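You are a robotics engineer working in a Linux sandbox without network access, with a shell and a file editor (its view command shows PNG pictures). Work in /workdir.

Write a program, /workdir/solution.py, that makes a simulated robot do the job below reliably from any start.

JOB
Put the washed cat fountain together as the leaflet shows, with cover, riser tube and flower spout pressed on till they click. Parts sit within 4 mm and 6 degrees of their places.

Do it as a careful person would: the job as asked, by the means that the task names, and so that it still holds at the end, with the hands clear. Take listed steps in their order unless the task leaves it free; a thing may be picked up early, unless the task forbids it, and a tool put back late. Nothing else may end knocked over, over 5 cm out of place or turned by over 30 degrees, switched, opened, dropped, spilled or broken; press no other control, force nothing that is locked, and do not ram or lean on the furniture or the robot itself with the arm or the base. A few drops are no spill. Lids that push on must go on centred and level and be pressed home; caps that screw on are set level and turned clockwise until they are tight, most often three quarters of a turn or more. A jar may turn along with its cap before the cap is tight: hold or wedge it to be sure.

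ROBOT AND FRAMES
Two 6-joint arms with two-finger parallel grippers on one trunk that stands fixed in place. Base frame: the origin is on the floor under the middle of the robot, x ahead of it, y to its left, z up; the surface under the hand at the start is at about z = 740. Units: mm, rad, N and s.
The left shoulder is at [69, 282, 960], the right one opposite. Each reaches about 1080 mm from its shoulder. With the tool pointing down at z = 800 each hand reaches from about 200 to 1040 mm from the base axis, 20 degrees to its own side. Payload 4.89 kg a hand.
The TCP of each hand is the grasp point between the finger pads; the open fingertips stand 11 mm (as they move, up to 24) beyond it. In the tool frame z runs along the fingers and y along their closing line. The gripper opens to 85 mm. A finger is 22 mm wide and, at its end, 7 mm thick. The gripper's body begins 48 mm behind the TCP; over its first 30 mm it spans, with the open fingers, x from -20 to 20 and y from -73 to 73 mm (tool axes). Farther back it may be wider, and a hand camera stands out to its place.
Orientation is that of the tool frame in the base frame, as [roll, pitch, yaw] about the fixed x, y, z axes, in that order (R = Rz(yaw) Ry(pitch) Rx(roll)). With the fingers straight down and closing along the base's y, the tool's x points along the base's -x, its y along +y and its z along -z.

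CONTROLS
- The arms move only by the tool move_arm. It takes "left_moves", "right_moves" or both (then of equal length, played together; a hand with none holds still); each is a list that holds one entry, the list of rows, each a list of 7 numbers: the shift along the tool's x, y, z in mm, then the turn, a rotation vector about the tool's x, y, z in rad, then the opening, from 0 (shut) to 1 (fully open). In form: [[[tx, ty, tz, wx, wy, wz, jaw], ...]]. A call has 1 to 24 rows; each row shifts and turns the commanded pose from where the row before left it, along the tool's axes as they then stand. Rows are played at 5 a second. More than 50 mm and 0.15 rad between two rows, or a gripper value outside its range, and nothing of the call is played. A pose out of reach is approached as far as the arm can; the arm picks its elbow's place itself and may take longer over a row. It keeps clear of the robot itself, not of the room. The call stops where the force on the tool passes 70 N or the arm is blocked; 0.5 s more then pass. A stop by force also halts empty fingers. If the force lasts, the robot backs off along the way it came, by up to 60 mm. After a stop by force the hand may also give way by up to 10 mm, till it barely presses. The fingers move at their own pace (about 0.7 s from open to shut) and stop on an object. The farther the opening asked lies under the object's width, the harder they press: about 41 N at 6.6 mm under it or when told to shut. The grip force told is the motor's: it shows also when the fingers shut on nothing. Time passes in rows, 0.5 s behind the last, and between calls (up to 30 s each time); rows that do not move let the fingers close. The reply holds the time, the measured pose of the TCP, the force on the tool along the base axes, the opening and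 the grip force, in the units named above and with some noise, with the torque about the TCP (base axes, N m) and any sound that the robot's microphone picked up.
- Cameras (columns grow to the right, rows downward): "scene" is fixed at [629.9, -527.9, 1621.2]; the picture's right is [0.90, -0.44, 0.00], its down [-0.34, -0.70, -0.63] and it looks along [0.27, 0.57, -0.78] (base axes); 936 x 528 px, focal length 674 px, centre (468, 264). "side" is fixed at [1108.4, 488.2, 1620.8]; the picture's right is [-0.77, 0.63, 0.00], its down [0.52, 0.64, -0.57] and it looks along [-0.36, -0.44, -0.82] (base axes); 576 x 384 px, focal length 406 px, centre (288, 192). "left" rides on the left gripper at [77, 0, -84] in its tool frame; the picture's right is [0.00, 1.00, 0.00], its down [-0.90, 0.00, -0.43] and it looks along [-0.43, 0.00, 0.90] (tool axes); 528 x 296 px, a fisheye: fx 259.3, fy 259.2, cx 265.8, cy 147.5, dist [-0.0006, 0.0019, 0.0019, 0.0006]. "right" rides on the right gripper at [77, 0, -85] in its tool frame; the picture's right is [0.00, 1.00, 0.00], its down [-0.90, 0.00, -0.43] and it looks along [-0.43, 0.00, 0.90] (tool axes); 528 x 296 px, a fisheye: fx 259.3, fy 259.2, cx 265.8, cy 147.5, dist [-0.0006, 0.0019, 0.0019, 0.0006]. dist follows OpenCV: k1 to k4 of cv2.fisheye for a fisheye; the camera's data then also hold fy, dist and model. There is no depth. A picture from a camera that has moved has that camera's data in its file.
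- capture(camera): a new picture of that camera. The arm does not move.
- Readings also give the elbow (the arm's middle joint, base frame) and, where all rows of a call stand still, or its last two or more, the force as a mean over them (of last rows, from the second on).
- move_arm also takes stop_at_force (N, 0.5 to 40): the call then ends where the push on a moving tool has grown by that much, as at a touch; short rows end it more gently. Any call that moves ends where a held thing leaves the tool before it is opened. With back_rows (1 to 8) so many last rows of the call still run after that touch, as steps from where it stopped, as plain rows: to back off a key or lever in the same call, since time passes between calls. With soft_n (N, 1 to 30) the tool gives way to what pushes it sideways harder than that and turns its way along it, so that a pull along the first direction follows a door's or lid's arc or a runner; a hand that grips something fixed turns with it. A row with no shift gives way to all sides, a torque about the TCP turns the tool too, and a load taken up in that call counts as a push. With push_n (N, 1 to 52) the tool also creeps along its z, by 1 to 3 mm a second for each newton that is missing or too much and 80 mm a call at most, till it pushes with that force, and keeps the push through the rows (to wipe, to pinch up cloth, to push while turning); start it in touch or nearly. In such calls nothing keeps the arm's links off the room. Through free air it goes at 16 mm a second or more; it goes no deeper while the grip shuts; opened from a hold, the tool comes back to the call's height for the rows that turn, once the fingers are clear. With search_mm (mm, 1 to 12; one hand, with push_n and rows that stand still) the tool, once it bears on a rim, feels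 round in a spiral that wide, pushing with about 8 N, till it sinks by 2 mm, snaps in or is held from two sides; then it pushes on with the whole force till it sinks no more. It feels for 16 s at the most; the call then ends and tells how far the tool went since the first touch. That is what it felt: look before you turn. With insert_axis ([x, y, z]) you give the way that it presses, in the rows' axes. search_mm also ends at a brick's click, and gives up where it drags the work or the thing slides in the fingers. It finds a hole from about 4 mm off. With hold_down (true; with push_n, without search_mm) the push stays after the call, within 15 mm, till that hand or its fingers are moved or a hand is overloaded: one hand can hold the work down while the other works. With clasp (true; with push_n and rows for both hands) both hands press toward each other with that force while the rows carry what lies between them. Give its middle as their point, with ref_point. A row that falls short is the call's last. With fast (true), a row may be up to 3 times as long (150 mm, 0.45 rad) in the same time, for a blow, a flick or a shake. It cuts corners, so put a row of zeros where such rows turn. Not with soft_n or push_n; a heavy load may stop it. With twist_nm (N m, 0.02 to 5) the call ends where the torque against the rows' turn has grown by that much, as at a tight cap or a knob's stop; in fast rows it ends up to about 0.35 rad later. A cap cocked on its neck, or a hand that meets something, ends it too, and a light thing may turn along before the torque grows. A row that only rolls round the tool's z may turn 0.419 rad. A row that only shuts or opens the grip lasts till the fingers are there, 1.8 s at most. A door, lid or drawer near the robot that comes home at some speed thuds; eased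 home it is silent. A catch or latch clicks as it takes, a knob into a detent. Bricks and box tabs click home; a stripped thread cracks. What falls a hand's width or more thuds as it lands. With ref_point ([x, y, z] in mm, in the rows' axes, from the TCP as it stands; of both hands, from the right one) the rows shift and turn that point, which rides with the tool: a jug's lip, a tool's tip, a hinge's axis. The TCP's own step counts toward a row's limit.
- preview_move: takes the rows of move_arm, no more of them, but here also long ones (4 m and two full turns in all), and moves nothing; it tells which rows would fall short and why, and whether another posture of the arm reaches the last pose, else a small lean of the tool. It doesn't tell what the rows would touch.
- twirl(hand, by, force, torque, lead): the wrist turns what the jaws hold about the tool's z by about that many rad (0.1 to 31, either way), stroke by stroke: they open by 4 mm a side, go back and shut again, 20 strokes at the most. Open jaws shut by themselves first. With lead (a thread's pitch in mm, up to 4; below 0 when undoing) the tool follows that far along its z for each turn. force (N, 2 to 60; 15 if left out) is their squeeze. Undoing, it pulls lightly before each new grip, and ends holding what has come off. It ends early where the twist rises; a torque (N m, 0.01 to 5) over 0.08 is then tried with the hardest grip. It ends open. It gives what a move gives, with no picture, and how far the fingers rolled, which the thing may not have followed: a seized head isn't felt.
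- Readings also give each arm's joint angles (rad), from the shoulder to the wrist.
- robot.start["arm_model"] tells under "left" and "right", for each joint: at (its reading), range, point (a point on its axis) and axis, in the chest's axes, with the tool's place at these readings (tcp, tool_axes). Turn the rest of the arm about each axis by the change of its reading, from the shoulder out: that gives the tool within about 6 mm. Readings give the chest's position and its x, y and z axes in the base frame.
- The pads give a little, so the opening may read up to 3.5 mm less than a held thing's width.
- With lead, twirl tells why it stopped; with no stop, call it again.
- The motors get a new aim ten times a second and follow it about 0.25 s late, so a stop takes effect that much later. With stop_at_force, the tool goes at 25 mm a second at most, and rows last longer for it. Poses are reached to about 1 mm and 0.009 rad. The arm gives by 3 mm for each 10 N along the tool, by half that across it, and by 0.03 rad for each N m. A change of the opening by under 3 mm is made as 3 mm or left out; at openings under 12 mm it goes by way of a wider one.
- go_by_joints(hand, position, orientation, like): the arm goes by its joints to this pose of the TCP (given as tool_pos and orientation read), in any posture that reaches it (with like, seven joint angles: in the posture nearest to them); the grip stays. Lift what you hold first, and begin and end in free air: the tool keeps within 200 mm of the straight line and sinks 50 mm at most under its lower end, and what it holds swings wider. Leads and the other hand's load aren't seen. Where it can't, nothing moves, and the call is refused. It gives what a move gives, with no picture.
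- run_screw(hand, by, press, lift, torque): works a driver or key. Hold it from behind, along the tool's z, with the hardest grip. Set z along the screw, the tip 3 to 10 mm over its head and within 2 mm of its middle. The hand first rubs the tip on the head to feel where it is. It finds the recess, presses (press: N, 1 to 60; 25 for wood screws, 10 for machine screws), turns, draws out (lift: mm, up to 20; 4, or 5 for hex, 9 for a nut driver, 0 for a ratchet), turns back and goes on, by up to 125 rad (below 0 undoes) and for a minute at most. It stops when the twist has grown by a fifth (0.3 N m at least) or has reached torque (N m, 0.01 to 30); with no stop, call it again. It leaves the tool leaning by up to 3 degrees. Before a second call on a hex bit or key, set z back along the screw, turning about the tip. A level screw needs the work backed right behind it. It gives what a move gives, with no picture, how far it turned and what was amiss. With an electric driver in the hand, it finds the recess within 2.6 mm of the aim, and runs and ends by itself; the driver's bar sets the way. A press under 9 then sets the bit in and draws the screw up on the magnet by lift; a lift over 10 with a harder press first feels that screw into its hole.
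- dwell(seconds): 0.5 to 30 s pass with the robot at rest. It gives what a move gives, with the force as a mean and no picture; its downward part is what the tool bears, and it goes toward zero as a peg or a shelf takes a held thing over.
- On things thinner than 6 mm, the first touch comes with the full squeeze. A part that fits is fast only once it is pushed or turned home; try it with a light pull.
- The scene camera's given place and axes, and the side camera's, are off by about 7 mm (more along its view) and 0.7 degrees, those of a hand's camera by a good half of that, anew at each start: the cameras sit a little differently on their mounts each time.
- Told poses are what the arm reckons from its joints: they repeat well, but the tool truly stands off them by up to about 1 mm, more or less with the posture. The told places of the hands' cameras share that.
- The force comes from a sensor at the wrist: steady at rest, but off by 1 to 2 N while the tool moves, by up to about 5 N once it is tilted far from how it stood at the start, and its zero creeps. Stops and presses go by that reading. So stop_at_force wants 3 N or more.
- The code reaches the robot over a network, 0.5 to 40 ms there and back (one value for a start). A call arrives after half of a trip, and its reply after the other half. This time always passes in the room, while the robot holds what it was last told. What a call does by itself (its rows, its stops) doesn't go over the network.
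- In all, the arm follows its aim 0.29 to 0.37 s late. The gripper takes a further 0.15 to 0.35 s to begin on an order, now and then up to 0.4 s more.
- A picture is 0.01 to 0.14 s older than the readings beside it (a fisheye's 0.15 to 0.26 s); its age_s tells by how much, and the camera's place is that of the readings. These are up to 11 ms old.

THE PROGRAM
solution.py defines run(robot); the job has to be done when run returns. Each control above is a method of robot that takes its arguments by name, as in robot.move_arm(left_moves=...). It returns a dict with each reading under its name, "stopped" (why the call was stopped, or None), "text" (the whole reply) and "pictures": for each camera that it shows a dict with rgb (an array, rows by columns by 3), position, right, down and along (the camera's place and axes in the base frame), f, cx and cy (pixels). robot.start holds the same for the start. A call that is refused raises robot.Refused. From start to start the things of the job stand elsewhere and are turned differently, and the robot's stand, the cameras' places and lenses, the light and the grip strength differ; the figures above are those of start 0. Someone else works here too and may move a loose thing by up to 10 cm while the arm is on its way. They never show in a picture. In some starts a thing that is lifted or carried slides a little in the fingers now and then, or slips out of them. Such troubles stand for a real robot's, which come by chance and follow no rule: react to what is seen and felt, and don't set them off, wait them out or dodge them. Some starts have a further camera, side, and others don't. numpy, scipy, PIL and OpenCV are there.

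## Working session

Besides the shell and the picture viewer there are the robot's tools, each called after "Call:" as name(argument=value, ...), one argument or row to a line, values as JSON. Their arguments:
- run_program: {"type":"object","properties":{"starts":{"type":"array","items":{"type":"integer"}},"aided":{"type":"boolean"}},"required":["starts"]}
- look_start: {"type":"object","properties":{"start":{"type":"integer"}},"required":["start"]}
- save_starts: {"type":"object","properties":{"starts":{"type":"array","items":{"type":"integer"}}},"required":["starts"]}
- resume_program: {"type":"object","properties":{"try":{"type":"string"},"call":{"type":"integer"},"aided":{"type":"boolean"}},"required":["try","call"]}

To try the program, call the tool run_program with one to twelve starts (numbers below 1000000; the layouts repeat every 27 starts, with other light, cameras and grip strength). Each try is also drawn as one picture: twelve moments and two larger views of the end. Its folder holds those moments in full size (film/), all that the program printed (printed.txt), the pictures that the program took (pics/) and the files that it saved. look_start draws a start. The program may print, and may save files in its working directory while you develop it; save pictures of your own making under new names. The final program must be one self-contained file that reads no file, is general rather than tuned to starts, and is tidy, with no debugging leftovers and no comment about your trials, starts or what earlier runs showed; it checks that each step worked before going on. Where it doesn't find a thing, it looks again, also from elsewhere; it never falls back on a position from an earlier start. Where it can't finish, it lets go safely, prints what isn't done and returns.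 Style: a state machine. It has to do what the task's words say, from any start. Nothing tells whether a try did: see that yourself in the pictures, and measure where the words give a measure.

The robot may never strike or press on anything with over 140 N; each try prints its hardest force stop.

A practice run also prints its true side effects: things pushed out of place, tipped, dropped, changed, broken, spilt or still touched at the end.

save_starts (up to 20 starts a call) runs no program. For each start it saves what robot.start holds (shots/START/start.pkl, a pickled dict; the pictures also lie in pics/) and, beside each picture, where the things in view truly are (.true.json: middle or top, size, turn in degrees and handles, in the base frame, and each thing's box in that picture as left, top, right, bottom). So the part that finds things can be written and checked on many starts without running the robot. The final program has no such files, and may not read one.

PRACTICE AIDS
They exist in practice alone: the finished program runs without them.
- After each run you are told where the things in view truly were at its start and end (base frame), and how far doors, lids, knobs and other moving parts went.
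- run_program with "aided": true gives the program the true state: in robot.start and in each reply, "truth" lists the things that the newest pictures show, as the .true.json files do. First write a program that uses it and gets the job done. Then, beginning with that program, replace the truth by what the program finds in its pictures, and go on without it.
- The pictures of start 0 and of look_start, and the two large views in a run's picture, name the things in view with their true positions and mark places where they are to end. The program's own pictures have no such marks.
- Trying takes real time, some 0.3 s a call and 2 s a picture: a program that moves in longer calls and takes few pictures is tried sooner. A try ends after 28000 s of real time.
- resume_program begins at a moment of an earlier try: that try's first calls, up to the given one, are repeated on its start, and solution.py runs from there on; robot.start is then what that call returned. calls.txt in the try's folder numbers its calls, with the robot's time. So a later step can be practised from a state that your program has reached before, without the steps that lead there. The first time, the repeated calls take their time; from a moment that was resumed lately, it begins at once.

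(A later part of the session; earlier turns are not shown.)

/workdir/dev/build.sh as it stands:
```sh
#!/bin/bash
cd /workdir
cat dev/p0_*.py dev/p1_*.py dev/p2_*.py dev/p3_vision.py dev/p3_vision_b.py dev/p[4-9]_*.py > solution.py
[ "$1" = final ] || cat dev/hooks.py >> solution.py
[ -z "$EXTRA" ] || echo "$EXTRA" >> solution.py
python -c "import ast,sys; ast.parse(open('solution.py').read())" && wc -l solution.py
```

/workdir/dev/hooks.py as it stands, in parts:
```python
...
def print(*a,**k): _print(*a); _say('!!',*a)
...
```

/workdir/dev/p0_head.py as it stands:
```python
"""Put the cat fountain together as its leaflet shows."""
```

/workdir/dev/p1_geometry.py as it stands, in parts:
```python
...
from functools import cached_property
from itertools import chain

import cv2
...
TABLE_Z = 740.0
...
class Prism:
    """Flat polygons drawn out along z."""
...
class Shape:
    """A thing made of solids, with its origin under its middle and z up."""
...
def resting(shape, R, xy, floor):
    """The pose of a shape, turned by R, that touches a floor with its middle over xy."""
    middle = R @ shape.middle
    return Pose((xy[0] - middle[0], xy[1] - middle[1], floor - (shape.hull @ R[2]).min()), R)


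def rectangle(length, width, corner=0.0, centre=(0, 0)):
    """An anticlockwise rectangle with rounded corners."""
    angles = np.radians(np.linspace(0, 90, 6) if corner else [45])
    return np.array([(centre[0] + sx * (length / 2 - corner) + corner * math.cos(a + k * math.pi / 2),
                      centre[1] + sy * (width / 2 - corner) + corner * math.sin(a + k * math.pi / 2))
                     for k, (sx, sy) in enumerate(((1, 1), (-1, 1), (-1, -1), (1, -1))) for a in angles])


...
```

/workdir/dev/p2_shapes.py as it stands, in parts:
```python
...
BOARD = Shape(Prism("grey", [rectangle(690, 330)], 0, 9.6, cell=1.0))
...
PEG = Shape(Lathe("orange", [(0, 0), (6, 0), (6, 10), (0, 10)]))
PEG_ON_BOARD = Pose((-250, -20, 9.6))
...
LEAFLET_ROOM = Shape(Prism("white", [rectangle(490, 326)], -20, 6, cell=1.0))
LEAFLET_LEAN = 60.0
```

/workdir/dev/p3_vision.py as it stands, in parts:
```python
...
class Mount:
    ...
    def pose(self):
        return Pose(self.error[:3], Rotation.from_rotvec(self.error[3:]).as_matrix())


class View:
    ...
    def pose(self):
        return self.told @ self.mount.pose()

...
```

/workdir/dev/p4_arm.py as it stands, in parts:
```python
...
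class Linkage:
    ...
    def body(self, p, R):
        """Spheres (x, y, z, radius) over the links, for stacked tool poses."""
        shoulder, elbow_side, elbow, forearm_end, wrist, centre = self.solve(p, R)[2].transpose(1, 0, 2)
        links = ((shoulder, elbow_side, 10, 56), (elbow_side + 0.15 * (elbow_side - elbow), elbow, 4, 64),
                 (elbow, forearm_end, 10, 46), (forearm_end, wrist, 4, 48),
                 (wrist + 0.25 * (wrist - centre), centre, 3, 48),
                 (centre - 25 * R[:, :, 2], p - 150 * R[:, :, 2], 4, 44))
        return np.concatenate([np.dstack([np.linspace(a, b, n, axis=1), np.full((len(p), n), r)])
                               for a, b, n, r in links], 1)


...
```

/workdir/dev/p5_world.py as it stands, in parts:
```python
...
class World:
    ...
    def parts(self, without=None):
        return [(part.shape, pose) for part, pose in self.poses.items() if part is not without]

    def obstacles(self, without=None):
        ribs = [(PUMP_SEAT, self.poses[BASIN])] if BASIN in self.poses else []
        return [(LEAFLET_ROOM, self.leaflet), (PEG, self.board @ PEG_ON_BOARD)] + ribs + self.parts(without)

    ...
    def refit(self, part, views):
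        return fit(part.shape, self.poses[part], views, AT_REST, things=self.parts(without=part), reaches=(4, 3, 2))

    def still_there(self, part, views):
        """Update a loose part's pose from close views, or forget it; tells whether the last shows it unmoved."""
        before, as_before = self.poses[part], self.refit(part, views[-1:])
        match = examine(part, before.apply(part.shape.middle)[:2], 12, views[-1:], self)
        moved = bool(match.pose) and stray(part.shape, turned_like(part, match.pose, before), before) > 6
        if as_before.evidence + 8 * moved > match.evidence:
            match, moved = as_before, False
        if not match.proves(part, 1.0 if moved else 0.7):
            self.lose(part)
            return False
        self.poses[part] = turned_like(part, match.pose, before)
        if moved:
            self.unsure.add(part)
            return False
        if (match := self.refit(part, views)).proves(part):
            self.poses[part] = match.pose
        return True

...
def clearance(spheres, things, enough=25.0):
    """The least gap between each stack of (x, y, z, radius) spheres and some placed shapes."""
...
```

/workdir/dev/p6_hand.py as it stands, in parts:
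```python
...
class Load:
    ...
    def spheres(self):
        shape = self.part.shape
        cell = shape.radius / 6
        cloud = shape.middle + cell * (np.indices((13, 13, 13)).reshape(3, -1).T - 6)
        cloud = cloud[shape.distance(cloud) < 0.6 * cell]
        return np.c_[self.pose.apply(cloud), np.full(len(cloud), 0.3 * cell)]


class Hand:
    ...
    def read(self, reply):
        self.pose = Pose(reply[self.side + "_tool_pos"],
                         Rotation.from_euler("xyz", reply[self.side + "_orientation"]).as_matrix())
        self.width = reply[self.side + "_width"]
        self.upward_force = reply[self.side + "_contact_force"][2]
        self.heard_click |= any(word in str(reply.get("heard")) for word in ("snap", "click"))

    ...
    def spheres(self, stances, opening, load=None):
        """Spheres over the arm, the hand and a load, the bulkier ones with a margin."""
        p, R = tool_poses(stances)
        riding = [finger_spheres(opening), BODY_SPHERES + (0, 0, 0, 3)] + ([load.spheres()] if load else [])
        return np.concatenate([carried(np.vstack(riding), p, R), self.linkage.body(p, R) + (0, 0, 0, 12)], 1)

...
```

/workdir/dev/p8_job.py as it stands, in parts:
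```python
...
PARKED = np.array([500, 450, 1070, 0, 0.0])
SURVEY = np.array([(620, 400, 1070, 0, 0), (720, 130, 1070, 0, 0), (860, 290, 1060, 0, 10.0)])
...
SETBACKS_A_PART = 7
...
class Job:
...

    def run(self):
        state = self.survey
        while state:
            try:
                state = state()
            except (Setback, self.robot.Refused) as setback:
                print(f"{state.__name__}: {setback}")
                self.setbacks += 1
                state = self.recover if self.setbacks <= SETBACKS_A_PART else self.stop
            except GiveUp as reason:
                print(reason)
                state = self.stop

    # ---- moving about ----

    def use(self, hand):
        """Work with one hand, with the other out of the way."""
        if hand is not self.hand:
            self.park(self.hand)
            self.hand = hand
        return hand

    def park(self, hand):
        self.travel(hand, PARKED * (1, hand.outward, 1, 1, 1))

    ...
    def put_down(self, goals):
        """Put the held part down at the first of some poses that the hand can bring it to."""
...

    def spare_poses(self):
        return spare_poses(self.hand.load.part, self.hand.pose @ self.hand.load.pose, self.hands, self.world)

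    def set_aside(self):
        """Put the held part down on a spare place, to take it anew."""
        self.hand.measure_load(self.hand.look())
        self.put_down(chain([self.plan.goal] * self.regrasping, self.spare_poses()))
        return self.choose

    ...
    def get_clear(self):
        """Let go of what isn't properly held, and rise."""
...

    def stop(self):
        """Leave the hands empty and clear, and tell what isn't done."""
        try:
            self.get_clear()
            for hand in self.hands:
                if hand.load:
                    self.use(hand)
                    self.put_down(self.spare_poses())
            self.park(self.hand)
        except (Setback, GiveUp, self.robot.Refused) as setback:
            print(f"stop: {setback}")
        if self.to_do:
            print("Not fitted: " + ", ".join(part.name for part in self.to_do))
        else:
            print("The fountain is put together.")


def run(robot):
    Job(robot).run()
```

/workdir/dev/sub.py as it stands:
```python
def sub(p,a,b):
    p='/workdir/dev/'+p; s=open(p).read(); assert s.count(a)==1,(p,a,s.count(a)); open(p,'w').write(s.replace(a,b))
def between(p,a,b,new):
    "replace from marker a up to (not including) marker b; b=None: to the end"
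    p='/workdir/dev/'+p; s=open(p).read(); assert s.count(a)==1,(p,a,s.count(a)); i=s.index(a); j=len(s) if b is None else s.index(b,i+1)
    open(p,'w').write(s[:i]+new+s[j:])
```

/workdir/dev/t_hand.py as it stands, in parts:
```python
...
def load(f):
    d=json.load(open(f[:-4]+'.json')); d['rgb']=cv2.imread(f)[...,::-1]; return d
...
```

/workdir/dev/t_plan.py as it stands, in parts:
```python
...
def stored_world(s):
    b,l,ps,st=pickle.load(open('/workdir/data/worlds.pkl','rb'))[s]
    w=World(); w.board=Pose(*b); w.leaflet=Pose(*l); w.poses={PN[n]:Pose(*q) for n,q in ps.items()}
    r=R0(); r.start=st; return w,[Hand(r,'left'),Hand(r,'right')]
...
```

```bash
cd /workdir/dev; cat > /tmp/e.py <<'E'
exec(open('sub.py').read())
sub('p2_shapes.py','''LEAFLET_LEAN = 60.0''','''LEAFLET_LEAN = 60.0
IRONING_BOARD_ROOM = Shape(Prism("grey", [rectangle(460, 1340, centre=(-770, -550))], -100, 150, cell=4.0))''')
sub('p5_world.py','''        return [(LEAFLET_ROOM, self.leaflet), (PEG, self.board @ PEG_ON_BOARD)] + ribs + self.parts(without)''',
'''        fixed = [(LEAFLET_ROOM, self.leaflet), (IRONING_BOARD_ROOM, self.board), (PEG, self.board @ PEG_ON_BOARD)]
        return fixed + ribs + self.parts(without)''')
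sub('p4_arm.py','''(forearm_end, wrist, 4, 48),''','''(forearm_end + 0.2 * (forearm_end - wrist), wrist, 5, 48),''')
E
python /tmp/e.py
cat > /tmp/a.py <<'E'
exec(open('/workdir/dev/t_plan.py').read().split("if __name__")[0])
w,hands=stored_world(25)
S=np.array([[787.2,392.2,847.3,138.7,-57.5],[782.4,384.4,889.2,139.1,-62.9],[779.5,387.9,890.5,139,-64.7],[779.8,389.4,920.1,139,-64.7]])
print(clearance(hands[0].spheres(S,17),w.obstacles(),100.))
true=Shape(Prism("grey", [rectangle(380, 1251, centre=(-784, -546))], -100, 141, cell=2.0))
print(clearance(hands[0].spheres(S,17),[(true,w.board)],100.))
for s in range(27):
    w,hands=stored_world(s)
    print(s,[clearance(h.spheres(np.vstack([h.stance,np.vstack([PARKED,SURVEY])*(1,h.outward,1,1,1)]),85),[(IRONING_BOARD_ROOM,w.board)],100.).min() for h in hands],end='; ')
E
python /tmp/a.py; (python t_plan.py 0 1 2 3 4 5 6 7 8 9 10 11 12 13 > /tmp/p1.txt & python t_plan.py 14 15 16 17 18 19 20 21 22 23 24 25 26 > /tmp/p2.txt; wait; cat /tmp/p1.txt /tmp/p2.txt)
```

```text
[-27.78 -13.99 -21.21   8.58]
[-14.19  -1.47 -10.2   18.83]
0 [np.float64(100.0), np.float64(100.0)]; 1 [np.float64(100.0), np.float64(100.0)]; 2 [np.float64(100.0), np.float64(100.0)]; 3 [np.float64(79.9579415648416), np.float64(100.0)]; 4 [np.float64(100.0), np.float64(100.0)]; 5 [np.float64(100.0), np.float64(100.0)]; 6 [np.float64(100.0), np.float64(100.0)]; 7 [np.float64(100.0), np.float64(100.0)]; 8 [np.float64(100.0), np.float64(100.0)]; 9 [np.float64(100.0), np.float64(100.0)]; 10 [np.float64(100.0), np.float64(100.0)]; 11 [np.float64(100.0), np.float64(100.0)]; 12 [np.float64(100.0), np.float64(100.0)]; 13 [np.float64(100.0), np.float64(100.0)]; 14 [np.float64(100.0), np.float64(100.0)]; 15 [np.float64(100.0), np.float64(100.0)]; 16 [np.float64(100.0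), np.float64(100.0)]; 17 [np.float64(100.0), np.float64(100.0)]; 18 [np.float64(100.0), np.float64(100.0)]; 19 [np.float64(100.0), np.float64(100.0)]; 20 [np.float64(100.0), np.float64(100.0)]; 21 [np.float64(100.0), np.float64(100.0)]; 22 [np.float64(100.0), np.float64(100.0)]; 23 [np.float64(100.0), np.float64(100.0)]; 24 [np.float64(100.0), np.float64(100.0)]; 25 [np.float64(100.0), np.float64(100.0)]; 26 [np.float64(100.0), np.float64(100.0)]; 0 . | . | . | ris fit l p-22 d3 r0 c4.4 | . | . | . t11
1 . | . | . | . | . | . | . t10
2 . | . | . | . | . | . | . t10
3 . | . | . | ris fit l p-22 d3 r0 c4.3 | . | . | . t9
4 . | . | . | ris l p-0 d6 r0 c0.5 to 90 > fit r p22 d3 r0 c4.4 | . | . | . t16
5 . | . | . | ris fit l p22 d3 r0 c4.4 | . | . | . t7
6 . | imp fit l p34 d2 r0 c4.3 | cov fit r p22 d3 r0 c3.1 | ris l p-0 d6 r90 c0.5 to 90 > fit l p22 d3 r0 c4.4 | . | . | . t12
7 . | . | . | ris l p0 d6 r90 c0.6 to 90 > fit r p22 d3 r0 c4.4 | . | . | . t19
8 . | . | . | ris fit l p-22 d3 r0 c4.4 | . | . | . t10
9 . | . | . | . | . | . | . t6
10 . | . | cov fit l p30 d2 r0 c3.5 | ris fit l p22 d3 r0 c4.4 | . | . | . t8
11 . | . | . | ris fit l p-23 d3 r0 c4.5 | . | . | . t8
12 . | . | . | ris fit r p22 d3 r0 c4.4 | . | . | . t6
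13 . | . | . | . | . | . | . t8
14 . | . | . | ris fit l p30 d2 r0 c4.5 | . | . | . t10
15 . | . | . | ris fit l p-22 d3 r0 c4.4 | . | . | . t8
16 . | . | . | ris fit l p22 d3 r0 c4.4 | . | . | . t8
17 . | . | . | ris fit l p-37 d0 r0 c4.5 | . | . | . t10
18 . | . | . | ris fit l p-22 d3 r0 c4.3 | . | . | . t8
19 . | . | . | ris fit l p-23 d3 r0 c4.4 | . | . | . t10
20 . | . | . | ris fit l p23 d3 r0 c4.7 | . | . | . t9
21 . | . | . | ris fit l p-22 d3 r0 c4.4 | . | . | . t9
22 . | . | . | ris r p0 d6 r90 c0.5 to 90 > fit l p15 d3 r0 c5.9 | . | . | . t10
23 . | . | . | ris fit l p-22 d3 r0 c4.4 | . | . | . t6
24 . | . | . | ris fit l p-23 d3 r0 c4.3 | . | . | . t9
25 . | . | . | ris l p0 d6 r0 c0.7 to 90 > fit l p22 d3 r0 c4.4 | . | . | . t9
26 . | . | . | ris fit l p-38 d0 r0 c5.0 | . | . | . t7
```

```bash
cd /workdir/dev; sed -n 215,400p ../runs/025_start34/log.txt | grep -v '^      move t=[0-9.]* [0-9]* {} .*\[\]$' | cut -c1-200 | head -90
```

```text
VERIFY [cover] t=362 real 745 left [803.6 -11.6 875.7   0.1  -0. ]
    examine [41] basin 0.97 seen 0.90 at [803.4 -11.3 749.6] tilt 0.4 yaw 0 ERR [-1.  -0.3 -0.3] tilt 0
    examine [41] cover 0.89 seen 1.00 at [803.6 -12.  781.7] tilt 0.0 yaw 0 ERR [-0.4 -1.  -0.6] tilt 0
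CONFIRM [cover] t=362 real 747 left [803.6 -11.6 875.7   0.1  -0. ]
CHOOSE [riser tube] t=362 real 747 left [803.6 -11.6 875.7   0.1  -0. ]
    plan left grasp [29.4 58.8  0.  90.   6.  90. ] pick [778.8 111.5 769.8 -92.1  -0. ] cost 0.6 REGRASP
APPROACH [riser tube] t=362 real 760 left [803.6 -11.6 875.7   0.1  -0. ]
    examine [42] riser tube 1.00 seen 1.00 at [750.3 110.2 757.7] tilt 90.0 yaw -9 ERR [-1.4 -0.8 -0.3] tilt 90
      move t=378.6 14 {'stop_at_force': 5.0} p [780.2 109.  790.6] F [-1.   0.6  0.9] w 72.0 []
    examine [43] riser tube 0.94 seen 1.00 at [750.  110.1 757.7] tilt 90.0 yaw 179 ERR [-1.7 -0.9 -0.3] tilt 90
GRASP [riser tube] t=380 real 779 left [780.1 109.  790.5 -92.    0. ]
      move t=383.8 5 {'stop_at_force': 5.0} p [779.2 109.6 769.9] F [0.1 0.5 0.6] w 72.4 []
!! TEST: opened on the riser tube in grasp
!! grasp: the riser tube left the fingers
RECOVER [riser tube] t=390 real 794 left [779.4 109.6 850.4 -92.4   0.1]
    LOSE riser tube
FIND [riser tube] t=394 real 798 left [779.4 109.4 920.  -92.4   0.1]
    examine [44] riser tube 0.04 seen 1.00 at [805.4 -10.1 797.1] tilt 0.0 yaw -0 ERR [  34.4 -108.1   68.5] tilt 90
    examine [44] riser tube 0.98 seen 1.00 at [741.1  96.1 757.7] tilt 90.0 yaw -179 ERR [-0.6 -0.8 -0.3] tilt 90
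CHOOSE [riser tube] t=396 real 801 left [737.5 130.6 946.9 -59.8  -0.3]
INSPECT [riser tube] t=396 real 801 left [737.5 130.6 946.9 -59.8  -0.3]
    examine [45, 46, 47] basin 0.81 seen 0.85 at [803.1 -11.8 749.2] tilt 0.5 yaw 0 ERR [-0.7 -1.2 -0.7] tilt 0
    leaning [45, 46, 47] riser tube 0.92 seen 1.00 at [741.1  95.9 758.5] tilt 91.1 yaw -179 ERR [-0.6 -1.1  0. ] tilt 90
CHOOSE [riser tube] t=411 real 820 left [ 743.5   81.9  855.3 -150.   -14.9]
    plan left grasp [ 29.4  58.8 180.  -90.    6.   90. ] pick [770.7  97.1 770.2  92.2   0. ] cost 0.8 REGRASP
APPROACH [riser tube] t=411 real 827 left [ 743.5   81.9  855.3 -150.   -14.9]
    examine [48] riser tube 0.86 seen 0.82 at [741.3  95.9 757.8] tilt 90.0 yaw -179 ERR [-0.4 -1.1 -0.3] tilt 90
      move t=431.3 14 {'stop_at_force': 5.0} p [770.3  96.9 789.8] F [-1.   0.3  0.9] w 72.4 []
    examine [49] riser tube 0.70 seen 0.38 at [741.4  96.7 757.7] tilt 90.0 yaw 1 ERR [-0.3 -0.4 -0.3] tilt 90
    LOSE riser tube
FIND [riser tube] t=434 real 855 left [770.3  96.9 850.2  92.7   0.4]
    examine [49] riser tube none
    examine [49] riser tube 0.70 seen 0.38 at [741.4  96.7 757.7] tilt 90.0 yaw 1 ERR [-0.3 -0.4 -0.3] tilt 90
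    examine [49] riser tube 0.59 seen 0.40 at [713.   51.5 757.7] tilt 90.0 yaw -89 ERR [-58.9 -17.2  -0.3] tilt 90
    examine [49] riser tube 0.07 seen 0.41 at [943.6 128.5 757.7] tilt 90.0 yaw -61 ERR [160.   55.6  -0.3] tilt 90
    examine [49] riser tube 0.23 seen 0.72 at [889.6  95.5 757.7] tilt 90.0 yaw -103 ERR [123.5  26.1  -0.3] tilt 90
    examine [49] riser tube 0.33 seen 0.81 at [843.8 127.  757.7] tilt 89.9 yaw -14 ERR [101.1  23.3  -0.3] tilt 90
    examine [49] riser tube 0.15 seen 0.42 at [935.6 124.1 757.7] tilt 90.0 yaw 120 ERR [151.4  50.9  -0.3] tilt 90
    examine [49] riser tube 0.36 seen 0.14 at [708.2  55.2 757.7] tilt 90.0 yaw 14 ERR [-34.5 -37.3  -0.3] tilt 90
    examine [49] riser tube 0.14 seen 0.06 at [904.7  54.2 757.7] tilt 90.0 yaw -180 ERR [104.3 -43.8  -0.3] tilt 90
    examine [49] riser tube 0.28 seen 0.18 at [703.3  38.2 757.7] tilt 90.0 yaw 15 ERR [-39.7 -53.5  -0.3] tilt 90
    examine [49] riser tube 0.45 seen 0.12 at [855.2  70.6 757.7] tilt 90.0 yaw 14 ERR [112.4 -21.6  -0.3] tilt 90
    examine [49] riser tube 0.01 seen 0.22 at [849.2  46.5 757.7] tilt 90.0 yaw 179 ERR [107.6 -52.1  -0.3] tilt 90
CHOOSE [riser tube] t=434 real 859 left [770.3  96.9 850.2  92.7   0.4]
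INSPECT [riser tube] t=434 real 859 left [770.3  96.9 850.2  92.7   0.4]
    examine [50, 51, 52] basin 0.88 seen 0.67 at [803.5 -12.  749.8] tilt 0.3 yaw 0 ERR [-0.7 -0.8 -0.2] tilt 0
    leaning [50, 51, 52] riser tube 0.35 seen 1.00 at [748.9  97.1 751.1] tilt 6.3 yaw 15 ERR [-23.3  -3.3  22.2] tilt 90
CHOOSE [riser tube] t=448 real 880 left [ 709.4   78.1  860.1 -135.2    0.2]
FIND [riser tube] t=448 real 880 left [ 709.4   78.1  860.1 -135.2    0.2]
    examine [52] riser tube 0.13 seen 1.00 at [797.6  -9.5 797. ] tilt 0.1 yaw 0 ERR [  26.6 -107.5   68.4] tilt 90
    examine [50, 51, 52] riser tube 0.90 seen 1.00 at [741.3  96.2 757.5] tilt 90.0 yaw -179 ERR [-0.4 -0.9 -0.5] tilt 90
CHOOSE [riser tube] t=448 real 881 left [ 709.4   78.1  860.1 -135.2    0.2]
INSPECT [riser tube] t=448 real 881 left [ 709.4   78.1  860.1 -135.2    0.2]
    examine [53, 54, 55] basin 0.83 seen 0.83 at [803.  -11.8 749.3] tilt 0.6 yaw 0 ERR [-0.7 -1.2 -0.7] tilt 0
    leaning [53, 54, 55] riser tube 0.90 seen 1.00 at [741.1  96.  758.6] tilt 90.4 yaw -179 ERR [-0.6 -1.1  0.4] tilt 90
CHOOSE [riser tube] t=469 real 908 left [ 744.    81.6  855.2 -150.2  -15.1]
    plan left grasp [ 29.4  58.8 180.  -90.    6.   90. ] pick [770.5  97.1 770.6  92.3   0. ] cost 0.8 REGRASP
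APPROACH [riser tube] t=469 real 913 left [ 744.    81.6  855.2 -150.2  -15.1]
    examine [56] riser tube 0.86 seen 0.82 at [741.2  95.9 757.8] tilt 90.0 yaw 1 ERR [-0.5 -1.1 -0.2] tilt 90
      move t=489.2 14 {'stop_at_force': 5.0} p [771.3  96.6 790.2] F [-0.4  0.6  0.9] w 72.4 []
    examine [57] riser tube 0.71 seen 0.36 at [741.3  96.7 757.7] tilt 90.0 yaw 1 ERR [-0.3 -0.5 -0.3] tilt 90
    LOSE riser tube
FIND [riser tube] t=492 real 939 left [770.   97.5 850.3  92.2   0.1]
    examine [57] riser tube none
    examine [57] riser tube 0.71 seen 0.36 at [741.3  96.7 757.7] tilt 90.0 yaw 1 ERR [-0.3 -0.5 -0.3] tilt 90
    examine [57] riser tube 0.60 seen 0.45 at [711.  106.3 757.7] tilt 90.0 yaw 91 ERR [-59.1 -21.   -0.3] tilt 90
    examine [57] riser tube 0.08 seen 0.43 at [942.9 128.2 757.7] tilt 90.0 yaw 119 ERR [159.   55.2  -0.3] tilt 90
    examine [57] riser tube 0.24 seen 0.71 at [890.1  95.3 757.7] tilt 90.0 yaw -102 ERR [123.4  26.   -0.4] tilt 90
    examine [57] riser tube 0.13 seen 0.42 at [934.3 123.4 757.7] tilt 90.0 yaw 120 ERR [150.3  50.3  -0.3] tilt 90
    examine [57] riser tube 0.35 seen 0.76 at [844.  127.3 757.7] tilt 89.9 yaw -14 ERR [101.3  23.5  -0.3] tilt 90
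    examine [57] riser tube 0.34 seen 0.12 at [708.2  55.9 757.7] tilt 90.0 yaw -166 ERR [-34.5 -36.7  -0.3] tilt 90
    examine [57] riser tube 0.15 seen 0.06 at [905.7  53.4 757.7] tilt 90.0 yaw -180 ERR [105.3 -44.7  -0.3] tilt 90
    examine [57] riser tube 0.59 seen 0.07 at [914.4  74.2 757.6] tilt 90.0 yaw 180 ERR [114.  -23.7  -0.3] tilt 90
    examine [57] riser tube 0.31 seen 0.18 at [702.4  38.3 757.7] tilt 90.0 yaw 14 ERR [-40.4 -53.6  -0.3] tilt 90
    examine [57] riser tube 0.00 seen 0.00 at [823.3 110.8 757.7] tilt 90.0 yaw -45 ERR [72.  -6.9 -0.3] tilt 90
    examine [58] riser tube 0.26 seen 1.00 at [796.5 -10.5 797.1] tilt 0.1 yaw -0 ERR [  25.6 -108.5   68.5] tilt 90
    examine [57, 58] riser tube 0.82 seen 0.67 at [741.3  96.4 758. ] tilt 90.1 yaw -179 ERR [-0.3 -0.9  0. ] tilt 90
CHOOSE [riser tube] t=498 real 951 left [741.3  72.4 947.1  90.3  -0.4]
INSPECT [riser tube] t=498 real 951 left [741.3  72.4 947.1  90.3  -0.4]
    examine [59, 60, 61] basin 0.83 seen 0.82 at [803.1 -11.7 749.3] tilt 0.6 yaw 0 ERR [-0.5 -1.2 -0.7] tilt 0
    leaning [59, 60, 61] riser tube 0.93 seen 1.00 at [741.   96.  757.6] tilt 90.4 yaw -179 ERR [-0.7 -1.  -0.6] tilt 90
CHOOSE [riser tube] t=510 real 970 left [ 743.9   81.6  855.8 -150.   -15.1]
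    plan left grasp [ 29.4  58.8 180.  -90.    6.   90. ] pick [770.4  97.2 769.6  92.3   0. ] cost 0.8 REGRASP
APPROACH [riser tube] t=510 real 974 left [ 743.9   81.6  855.8 -150.   -15.1]
    examine [62] riser tube 0.86 seen 0.82 at [741.4  96.  757.7] tilt 90.0 yaw 1 ERR [-0.3 -0.9 -0.2] tilt 90
      move t=528.2 14 {'stop_at_force': 5.0} p [771.1  97.3 790.9] F [-1.1  0.   0.8] w 72.4 []
    examine [63] riser tube 0.74 seen 0.36 at [741.5  96.4 757.7] tilt 90.0 yaw 1 ERR [-0.2 -0.6 -0.3] tilt 90
    LOSE riser tube
FIND [riser tube] t=531 real 1000 left [771.3  97.1 849.6  92.4  -0. ]
    examine [63] riser tube none
```

```bash
cd /workdir/dev; cat > /tmp/e.py <<'E'
exec(open('sub.py').read())
sub('p5_world.py','''        """Update a loose part's pose from close views, or forget it; tells whether the last shows it unmoved."""
        before, as_before = self.poses[part], self.refit(part, views[-1:])
''','''        """Update a loose part's pose from close views, or forget it; false if the last shows that it has moved."""
        before, as_before = self.poses[part], self.refit(part, views[-1:])
        if as_before.seen < 0.15 or (as_before.seen <= 0.4 and as_before.score > 0.7 * part.likely):
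            return True
''')
between('p8_job.py','''    def run(self):''','''    # ---- moving about''','''    def run(self):
        state = self.survey
        while state:
            try:
                state = state()
            except Exception as setback:
                print(f"{state.__name__}: {setback}")
                self.setbacks += 1
                hopeless = isinstance(setback, GiveUp) or self.setbacks > SETBACKS_A_PART
                state = self.report if state == self.stop else self.stop if hopeless else self.recover

''')
between('p8_job.py','''    def spare_poses(self):''','''    def set_aside''','''    def places_to_put_down(self):
        """Spare poses for the held part: first those in which it rests, then turned as it is held."""
        part, held = self.hand.load.part, self.hand.pose @ self.hand.load.pose
        poses = list(spare_poses(part, held, self.hands, self.world))
        return poses + [resting(part.shape, held.R, pose.p, TABLE_Z + BOARD.height) for pose in poses if pose.tilt < 1]

''')
sub('p8_job.py','''self.put_down(chain([self.plan.goal] * self.regrasping, self.spare_poses()))''','''self.put_down([self.plan.goal] * self.regrasping + self.places_to_put_down())''')
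between('p8_job.py','''    def stop(self):''','''def run(robot)''','''    def stop(self):
        """Leave the hands empty and clear."""
        self.get_clear()
        for hand in self.hands:
            if hand.load:
                self.use(hand)
                self.put_down(self.places_to_put_down())
        self.park(self.hand)
        return self.report

    def report(self):
        if self.to_do:
            print("Not fitted: " + ", ".join(part.name for part in self.to_do))
        else:
            print("The fountain is put together.")


''')
sub('p0_head.py' if 'chain' in open('p0_head.py').read() else 'p1_geometry.py','from itertools import chain\n','')
E
python /tmp/e.py; EXTRA='_DROPS=["carry"]*2' ./build.sh
```

```text
1890 solution.py
```

Call:
run_program(
  starts=[25,34,22,6,10,20,3,13,16,17,23,28],
  aided=true,
)

```text
start 25: the program ran to its end; ended at 645 s after 214 calls; force stops 0; side effects: none; picture: runs/026_start25/film.png
truly, at the start (base frame, mm): fountain basin middle [889.0, 73.0, 779.0], turned 123.0 degrees; fountain pump middle [795.0, 231.0, 764.0], turned 91.0 degrees; pump impeller middle [818.0, 367.0, 765.0], turned -175.0 degrees; drinking dish middle [852.0, -152.0, 767.0], turned -90.0 degrees; carbon filter ring middle [1031.0, 249.0, 758.0], turned -51.0 degrees; impeller cover middle [911.0, 281.0, 762.0], turned -24.0 degrees; riser tube middle [931.0, 328.0, 758.0], turned -46.0 degrees; flower spout middle [906.0, 412.0, 763.0], turned 179.0 degrees
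truly, at the end (base frame, mm): fountain basin middle [889.0, 73.0, 779.0], turned 123.0 degrees; fountain pump middle [890.0, 73.0, 770.0], turned 123.0 degrees; pump impeller middle [802.0, 97.0, 758.0], turned 164.0 degrees; drinking dish middle [852.0, -152.0, 767.0], turned -90.0 degrees; carbon filter ring middle [1031.0, 249.0, 758.0], turned -51.0 degrees; impeller cover middle [911.0, 281.0, 762.0], turned -24.0 degrees; riser tube middle [930.0, 327.0, 758.0], turned -134.0 degrees; flower spout middle [906.0, 412.0, 763.0], turned 179.0 degrees
TEST: opened on the impeller in carry
carry: the impeller left the fingers
verify: the impeller doesn't sit in its place
carry: the impeller left the fingers
choose: there is no way to take the impeller
choose: there is no way to take the impeller
choose: there is no way to take the impeller
choose: there is no way to take the impeller
choose: there is no way to take the impeller
Not fitted: impeller, cover, riser tube, dish, filter ring, flower spout

start 34: the program ran to its end; ended at 609 s after 223 calls; force stops 0; side effects: none; picture: runs/026_start34/film.png
truly, at the start (base frame, mm): fountain basin middle [803.0, -10.0, 779.0], turned -88.0 degrees; fountain pump middle [777.0, 167.0, 764.0], turned -86.0 degrees; pump impeller middle [805.0, 301.0, 765.0], turned 33.0 degrees; drinking dish middle [774.0, -231.0, 767.0], turned -111.0 degrees; carbon filter ring middle [940.0, 109.0, 758.0], turned 123.0 degrees; impeller cover middle [842.0, 156.0, 762.0], turned -88.0 degrees; riser tube middle [780.0, 111.0, 758.0], turned -57.0 degrees; flower spout middle [912.0, 355.0, 753.0], turned 114.0 degrees
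truly, at the end (base frame, mm): fountain basin middle [803.0, -10.0, 779.0], turned -88.0 degrees; fountain pump middle [803.0, -11.0, 770.0], turned -87.0 degrees; pump impeller middle [744.0, -21.0, 764.0], turned 140.0 degrees; drinking dish middle [774.0, -231.0, 767.0], turned -111.0 degrees; carbon filter ring middle [940.0, 109.0, 758.0], turned 123.0 degrees; impeller cover middle [842.0, 156.0, 762.0], turned -88.0 degrees; riser tube middle [779.0, 76.0, 758.0], turned 93.0 degrees; flower spout middle [912.0, 355.0, 753.0], turned 114.0 degrees; tea towel middle [387.0, 755.0, 882.0], its own corners [[216.0, 862.0, 880.0], [217.0, 858.0, 882.0], [224.0, 859.0, 883.0], [229.0, 859.0, 886.0]], 27% lying open; ironing board middle [287.0, 749.0, 439.0], turned 2.0 degrees
TEST: opened on the pump in carry
carry: the pump left the fingers
carry: the pump left the fingers
TEST: opened on the impeller in carry
carry: the impeller left the fingers
choose: there is no way to take the impeller
grasp: the fingers met something beside the impeller
choose: there is no way to take the impeller
choose: there is no way to take the impeller
choose: there is no way to take the impeller
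choose: there is no way to take the impeller
choose: there is no way to take the impeller
Not fitted: impeller, cover, riser tube, dish, filter ring, flower spout

start 22: the program ran to its end; ended at 599 s after 285 calls; force stops 0; side effects: none; picture: runs/026_start22/film.png
truly, at the start (base frame, mm): fountain basin middle [875.0, -3.0, 779.0], turned 93.0 degrees; fountain pump middle [926.0, -214.0, 764.0], turned -65.0 degrees; pump impeller middle [891.0, -345.0, 765.0], turned 141.0 degrees; drinking dish middle [833.0, 263.0, 767.0], turned 136.0 degrees; carbon filter ring middle [707.0, -202.0, 758.0], turned -59.0 degrees; impeller cover middle [838.0, -170.0, 762.0], turned 93.0 degrees; riser tube middle [895.0, -160.0, 758.0], turned -33.0 degrees; flower spout middle [657.0, -286.0, 763.0], turned 101.0 degrees; cat fountain leaflet middle [533.0, -19.0, 873.0], turned 93.0 degrees; drying board middle [811.0, -6.0, 749.0], turned 93.0 degrees
truly, at the end (base frame, mm): fountain basin middle [876.0, -3.0, 779.0], turned 93.0 degrees; fountain pump middle [876.0, -3.0, 770.0], turned -88.0 degrees; pump impeller middle [876.0, -2.0, 779.0], turned 140.0 degrees; drinking dish middle [876.0, -2.0, 817.0], turned 136.0 degrees; carbon filter ring middle [875.0, -2.0, 811.0], turned 95.0 degrees; impeller cover middle [876.0, -3.0, 795.0], turned -142.0 degrees; riser tube middle [876.0, -3.0, 827.0], turned 74.0 degrees; flower spout middle [876.0, -3.0, 861.0], turned 19.0 degrees
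TEST: opened on the cover in carry
carry: the cover left the fingers
TEST: opened on the filter ring in carry
carry: the filter ring left the fingers
The fountain is put together.

start 6: the program ran to its end; ended at 782 s after 334 calls; force stops 0; side effects: none; picture: runs/026_start6/film.png
truly, at the start (base frame, mm): fountain basin middle [746.0, 29.0, 779.0], turned -15.0 degrees; fountain pump middle [732.0, 217.0, 764.0], turned 132.0 degrees; pump impeller middle [649.0, 247.0, 748.0], turned 131.0 degrees; drinking dish middle [897.0, -229.0, 767.0], turned 18.0 degrees; carbon filter ring middle [913.0, 177.0, 758.0], turned 97.0 degrees; impeller cover middle [971.0, -12.0, 762.0], turned 14.0 degrees; riser tube middle [831.0, 295.0, 758.0], turned -60.0 degrees; flower spout middle [895.0, 339.0, 763.0], turned 126.0 degrees
truly, at the end (base frame, mm): fountain basin middle [745.0, 29.0, 779.0], turned -15.0 degrees; fountain pump middle [745.0, 30.0, 770.0], turned 165.0 degrees; pump impeller middle [744.0, 30.0, 779.0], turned -139.0 degrees; drinking dish middle [745.0, 30.0, 817.0], turned 18.0 degrees; carbon filter ring middle [745.0, 30.0, 811.0], turned 98.0 degrees; impeller cover middle [745.0, 30.0, 795.0], turned 4.0 degrees; riser tube middle [745.0, 30.0, 827.0], turned 66.0 degrees; flower spout middle [745.0, 30.0, 861.0], turned -127.0 degrees
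TEST: opened on the pump in carry
carry: the pump left the fingers
grasp: the pump left the fingers
insert: the cover stays 6 mm over its place
insert: the cover stays 8 mm over its place
TEST: opened on the flower spout in carry
carry: the flower spout left the fingers
The fountain is put together.

start 10: the program ran to its end; ended at 698 s after 312 calls; force stops 0; side effects: none; picture: runs/026_start10/film.png
truly, at the start (base frame, mm): fountain basin middle [721.0, 18.0, 779.0], turned -102.0 degrees; fountain pump middle [708.0, 147.0, 764.0], turned 170.0 degrees; pump impeller middle [724.0, 196.0, 765.0], turned 22.0 degrees; drinking dish middle [801.0, -302.0, 767.0], turned 165.0 degrees; carbon filter ring middle [905.0, -149.0, 758.0], turned 175.0 degrees; impeller cover middle [993.0, 31.0, 762.0], turned -90.0 degrees; riser tube middle [847.0, 211.0, 758.0], turned -147.0 degrees; flower spout middle [956.0, 255.0, 763.0], turned 37.0 degrees; drying board middle [842.0, -61.0, 749.0], turned -96.0 degrees
truly, at the end (base frame, mm): fountain basin middle [722.0, 18.0, 779.0], turned -102.0 degrees; fountain pump middle [722.0, 18.0, 770.0], turned 78.0 degrees; pump impeller middle [723.0, 18.0, 779.0], turned -1.0 degrees; drinking dish middle [722.0, 19.0, 817.0], turned 167.0 degrees; carbon filter ring middle [723.0, 19.0, 811.0], turned 176.0 degrees; impeller cover middle [722.0, 18.0, 795.0], turned 165.0 degrees; riser tube middle [722.0, 18.0, 827.0], turned 88.0 degrees; flower spout middle [722.0, 18.0, 861.0], turned 40.0 degrees; tea towel middle [470.0, 760.0, 882.0], its own corners [[315.0, 890.0, 880.0], [316.0, 885.0, 882.0], [323.0, 886.0, 883.0], [328.0, 885.0, 886.0]], 27% lying open; ironing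 board middle [370.0, 768.0, 439.0], turned -6.0 degrees
TEST: opened on the pump in carry
carry: the pump left the fingers
insert: the cover stays 6 mm over its place
insert: the riser tube stays 12 mm over its place
TEST: opened on the dish in carry
carry: the dish left the fingers
The fountain is put together.

start 20: the program ran to its end; ended at 1048 s after 424 calls; force stops 0; side effects: none; picture: runs/026_start20/film.png
truly, at the start (base frame, mm): fountain basin middle [730.0, 143.0, 779.0], turned -51.0 degrees; fountain pump middle [650.0, 312.0, 764.0], turned 115.0 degrees; pump impeller middle [726.0, 458.0, 765.0], turned 75.0 degrees; drinking dish middle [865.0, -107.0, 767.0], turned 101.0 degrees; carbon filter ring middle [917.0, 329.0, 758.0], turned 169.0 degrees; impeller cover middle [842.0, 354.0, 762.0], turned -63.0 degrees; riser tube middle [730.0, 290.0, 758.0], turned -156.0 degrees; flower spout middle [900.0, 441.0, 763.0], turned 173.0 degrees; drying board middle [822.0, 161.0, 749.0], turned -83.0 degrees
truly, at the end (base frame, mm): fountain basin middle [820.0, 102.0, 779.0], turned -50.0 degrees; fountain pump middle [820.0, 102.0, 771.0], turned 130.0 degrees; pump impeller middle [820.0, 102.0, 779.0], turned 121.0 degrees; drinking dish middle [821.0, 103.0, 817.0], turned 114.0 degrees; carbon filter ring middle [821.0, 103.0, 811.0], turned 168.0 degrees; impeller cover middle [821.0, 102.0, 795.0], turned -63.0 degrees; riser tube middle [821.0, 102.0, 827.0], turned -65.0 degrees; flower spout middle [792.0, 336.0, 765.0], turned 0.0 degrees
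grasp: the pump left the fingers
TEST: opened on the pump in carry
carry: the pump left the fingers
grasp: the fingers met something beside the impeller
verify: the impeller doesn't sit in its place
grasp: the dish left the fingers
TEST: opened on the dish in carry
carry: the dish left the fingers
carry: the flower spout left the fingers
choose: there is no way to take the flower spout
choose: there is no way to take the flower spout
choose: there is no way to take the flower spout
choose: there is no way to take the flower spout
choose: there is no way to take the flower spout
choose: there is no way to take the flower spout
choose: there is no way to take the flower spout
Not fitted: flower spout

start 3: the program ran to its end; ended at 897 s after 357 calls; force stops 0; side effects: none; picture: runs/026_start3/film.png
truly, at the start (base frame, mm): fountain basin middle [788.0, -5.0, 779.0], turned -166.0 degrees; fountain pump middle [681.0, 186.0, 764.0], turned -103.0 degrees; pump impeller middle [685.0, 310.0, 765.0], turned 48.0 degrees; drinking dish middle [773.0, -232.0, 767.0], turned 162.0 degrees; carbon filter ring middle [884.0, 174.0, 758.0], turned -142.0 degrees; impeller cover middle [927.0, 48.0, 762.0], turned 121.0 degrees; riser tube middle [789.0, 192.0, 758.0], turned 32.0 degrees; flower spout middle [831.0, 330.0, 763.0], turned -150.0 degrees; tea towel middle [344.0, 757.0, 882.0], its own corners [[171.0, 861.0, 880.0], [173.0, 857.0, 882.0], [180.0, 859.0, 883.0], [185.0, 859.0, 886.0]], 27% lying open
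truly, at the end (base frame, mm): fountain basin middle [789.0, -5.0, 779.0], turned -166.0 degrees; fountain pump middle [790.0, -6.0, 770.0], turned -166.0 degrees; pump impeller middle [790.0, -6.0, 779.0], turned 54.0 degrees; drinking dish middle [790.0, -6.0, 817.0], turned 162.0 degrees; carbon filter ring middle [790.0, -6.0, 811.0], turned -142.0 degrees; impeller cover middle [790.0, -6.0, 794.0], turned 122.0 degrees; riser tube middle [790.0, -6.0, 827.0], turned -160.0 degrees; flower spout middle [790.0, -6.0, 860.0], turned -152.0 degrees; tea towel middle [344.0, 757.0, 882.0], its own corners [[171.0, 861.0, 880.0], [173.0, 857.0, 882.0], [180.0, 859.0, 883.0], [185.0, 859.0, 886.0]], 27% lying open
TEST: opened on the pump in carry
carry: the pump left the fingers
inspect: the pump keeps turning up elsewhere
TEST: opened on the impeller in carry
carry: the impeller left the fingers
The fountain is put together.

start 13: the program ran to its end; ended at 560 s after 261 calls; force stops 0; side effects: none; picture: runs/026_start13/film.png
truly, at the start (base frame, mm): fountain basin middle [814.0, -69.0, 779.0], turned -116.0 degrees; fountain pump middle [697.0, 107.0, 764.0], turned -59.0 degrees; pump impeller middle [787.0, 200.0, 765.0], turned 174.0 degrees; drinking dish middle [802.0, -301.0, 767.0], turned -99.0 degrees; carbon filter ring middle [976.0, 106.0, 758.0], turned 18.0 degrees; impeller cover middle [848.0, 136.0, 762.0], turned 41.0 degrees; riser tube middle [832.0, 182.0, 779.0], turned -92.0 degrees; flower spout middle [899.0, 218.0, 763.0], turned 45.0 degrees; drying board middle [845.0, -68.0, 749.0], turned -92.0 degrees
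truly, at the end (base frame, mm): fountain basin middle [815.0, -70.0, 779.0], turned -117.0 degrees; fountain pump middle [814.0, -70.0, 770.0], turned -116.0 degrees; pump impeller middle [814.0, -70.0, 779.0], turned 155.0 degrees; drinking dish middle [814.0, -70.0, 817.0], turned -101.0 degrees; carbon filter ring middle [814.0, -70.0, 811.0], turned 19.0 degrees; impeller cover middle [814.0, -70.0, 795.0], turned -38.0 degrees; riser tube middle [814.0, -70.0, 827.0], turned -91.0 degrees; flower spout middle [814.0, -70.0, 861.0], turned 46.0 degrees; ironing board middle [318.0, 727.0, 439.0], turned -2.0 degrees
TEST: opened on the cover in carry
carry: the cover left the fingers
TEST: opened on the dish in carry
carry: the dish left the fingers
The fountain is put together.

start 16: the program ran to its end; ended at 505 s after 251 calls; force stops 0; side effects: none; picture: runs/026_start16/film.png
truly, at the start (base frame, mm): fountain basin middle [753.0, -81.0, 779.0], turned -95.0 degrees; fountain pump middle [731.0, 50.0, 764.0], turned -88.0 degrees; pump impeller middle [792.0, 210.0, 765.0], turned -70.0 degrees; drinking dish middle [789.0, -352.0, 767.0], turned 47.0 degrees; carbon filter ring middle [949.0, -14.0, 758.0], turned -1.0 degrees; impeller cover middle [899.0, 124.0, 762.0], turned 39.0 degrees; riser tube middle [888.0, 179.0, 758.0], turned 151.0 degrees; flower spout middle [949.0, 243.0, 763.0], turned -34.0 degrees; drying board middle [817.0, -87.0, 749.0], turned -95.0 degrees
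truly, at the end (base frame, mm): fountain basin middle [753.0, -81.0, 779.0], turned -95.0 degrees; fountain pump middle [753.0, -81.0, 770.0], turned -96.0 degrees; pump impeller middle [754.0, -81.0, 779.0], turned -70.0 degrees; drinking dish middle [754.0, -80.0, 817.0], turned 41.0 degrees; carbon filter ring middle [754.0, -80.0, 811.0], turned -1.0 degrees; impeller cover middle [753.0, -81.0, 795.0], turned 38.0 degrees; riser tube middle [753.0, -81.0, 827.0], turned 52.0 degrees; flower spout middle [753.0, -81.0, 861.0], turned -35.0 degrees; tea towel middle [432.0, 728.0, 882.0], its own corners [[272.0, 851.0, 880.0], [274.0, 847.0, 882.0], [280.0, 848.0, 883.0], [285.0, 847.0, 886.0]], 27% lying open; ironing board middle [332.0, 732.0, 439.0], turned -4.0 degrees
TEST: opened on the dish in carry
carry: the dish left the fingers
TEST: opened on the flower spout in carry
carry: the flower spout left the fingers
The fountain is put together.

start 17: the program ran to its end; ended at 493 s after 249 calls; force stops 0; side effects: none; picture: runs/026_start17/film.png
truly, at the start (base frame, mm): fountain basin middle [715.0, 29.0, 779.0], turned 7.0 degrees; fountain pump middle [739.0, 253.0, 764.0], turned -107.0 degrees; pump impeller middle [680.0, 272.0, 765.0], turned 0.0 degrees; drinking dish middle [787.0, -189.0, 767.0], turned -76.0 degrees; carbon filter ring middle [861.0, 31.0, 758.0], turned 78.0 degrees; impeller cover middle [967.0, 42.0, 762.0], turned 45.0 degrees; riser tube middle [688.0, 155.0, 758.0], turned 108.0 degrees; flower spout middle [897.0, 312.0, 763.0], turned -83.0 degrees; drying board middle [857.0, 44.0, 749.0], turned -88.0 degrees
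truly, at the end (base frame, mm): fountain basin middle [716.0, 29.0, 779.0], turned 7.0 degrees; fountain pump middle [716.0, 28.0, 770.0], turned 7.0 degrees; pump impeller middle [716.0, 28.0, 779.0], turned -5.0 degrees; drinking dish middle [717.0, 28.0, 817.0], turned -71.0 degrees; carbon filter ring middle [717.0, 29.0, 811.0], turned 78.0 degrees; impeller cover middle [716.0, 28.0, 794.0], turned 21.0 degrees; riser tube middle [716.0, 28.0, 827.0], turned -174.0 degrees; flower spout middle [716.0, 28.0, 860.0], turned -83.0 degrees; tea towel middle [374.0, 806.0, 882.0], its own corners [[203.0, 912.0, 880.0], [205.0, 908.0, 882.0], [211.0, 910.0, 883.0], [216.0, 909.0, 886.0]], 27% lying open
TEST: opened on the impeller in carry
carry: the impeller left the fingers
TEST: opened on the riser tube in carry
carry: the riser tube left the fingers
The fountain is put together.

start 23: the program ran to its end; ended at 458 s after 239 calls; force stops 0; side effects: none; picture: runs/026_start23/film.png
truly, at the start (base frame, mm): fountain basin middle [808.0, 109.0, 779.0], turned 108.0 degrees; fountain pump middle [791.0, 320.0, 764.0], turned 24.0 degrees; pump impeller middle [798.0, 372.0, 765.0], turned -74.0 degrees; drinking dish middle [901.0, -124.0, 767.0], turned 61.0 degrees; carbon filter ring middle [966.0, 233.0, 758.0], turned -169.0 degrees; impeller cover middle [910.0, 307.0, 762.0], turned 129.0 degrees; riser tube middle [839.0, 338.0, 758.0], turned -79.0 degrees; flower spout middle [924.0, 449.0, 763.0], turned 92.0 degrees
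truly, at the end (base frame, mm): fountain basin middle [808.0, 109.0, 779.0], turned 108.0 degrees; fountain pump middle [809.0, 109.0, 770.0], turned 109.0 degrees; pump impeller middle [809.0, 109.0, 779.0], turned -75.0 degrees; drinking dish middle [809.0, 108.0, 817.0], turned 61.0 degrees; carbon filter ring middle [809.0, 108.0, 811.0], turned -170.0 degrees; impeller cover middle [809.0, 109.0, 795.0], turned 130.0 degrees; riser tube middle [809.0, 109.0, 827.0], turned 114.0 degrees; flower spout middle [809.0, 109.0, 861.0], turned 92.0 degrees
TEST: opened on the pump in carry
carry: the pump left the fingers
TEST: opened on the filter ring in carry
carry: the filter ring left the fingers
The fountain is put together.

start 28: the program ran to its end; ended at 513 s after 189 calls; force stops 0; side effects: none; picture: runs/026_start28/film.png
truly, at the start (base frame, mm): fountain basin middle [728.0, -70.0, 779.0], turned -99.0 degrees; fountain pump middle [749.0, 158.0, 764.0], turned -80.0 degrees; pump impeller middle [790.0, 281.0, 765.0], turned -45.0 degrees; drinking dish middle [914.0, -278.0, 767.0], turned -92.0 degrees; carbon filter ring middle [979.0, -112.0, 758.0], turned -44.0 degrees; impeller cover middle [910.0, 102.0, 762.0], turned 103.0 degrees; riser tube middle [831.0, 246.0, 779.0], turned -88.0 degrees; flower spout middle [917.0, 331.0, 763.0], turned -105.0 degrees
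truly, at the end (base frame, mm): fountain basin middle [728.0, -70.0, 779.0], turned -99.0 degrees; fountain pump middle [728.0, -71.0, 770.0], turned -100.0 degrees; pump impeller middle [728.0, -71.0, 779.0], turned -44.0 degrees; drinking dish middle [914.0, -278.0, 767.0], turned -92.0 degrees; carbon filter ring middle [979.0, -112.0, 758.0], turned -44.0 degrees; impeller cover middle [726.0, -32.0, 768.0], turned 170.0 degrees; riser tube middle [831.0, 246.0, 779.0], turned -88.0 degrees; flower spout middle [917.0, 331.0, 763.0], turned -105.0 degrees; tea towel middle [386.0, 765.0, 882.0], its own corners [[216.0, 874.0, 880.0], [218.0, 870.0, 882.0], [225.0, 871.0, 883.0], [229.0, 871.0, 886.0]], 27% lying open
TEST: opened on the pump in carry
carry: the pump left the fingers
TEST: opened on the cover in carry
carry: the cover left the fingers
choose: there is no way to take the cover
choose: there is no way to take the cover
choose: there is no way to take the cover
choose: there is no way to take the cover
choose: there is no way to take the cover
choose: there is no way to take the cover
choose: there is no way to take the cover
Not fitted: cover, riser tube, dish, filter ring, flower spout
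```

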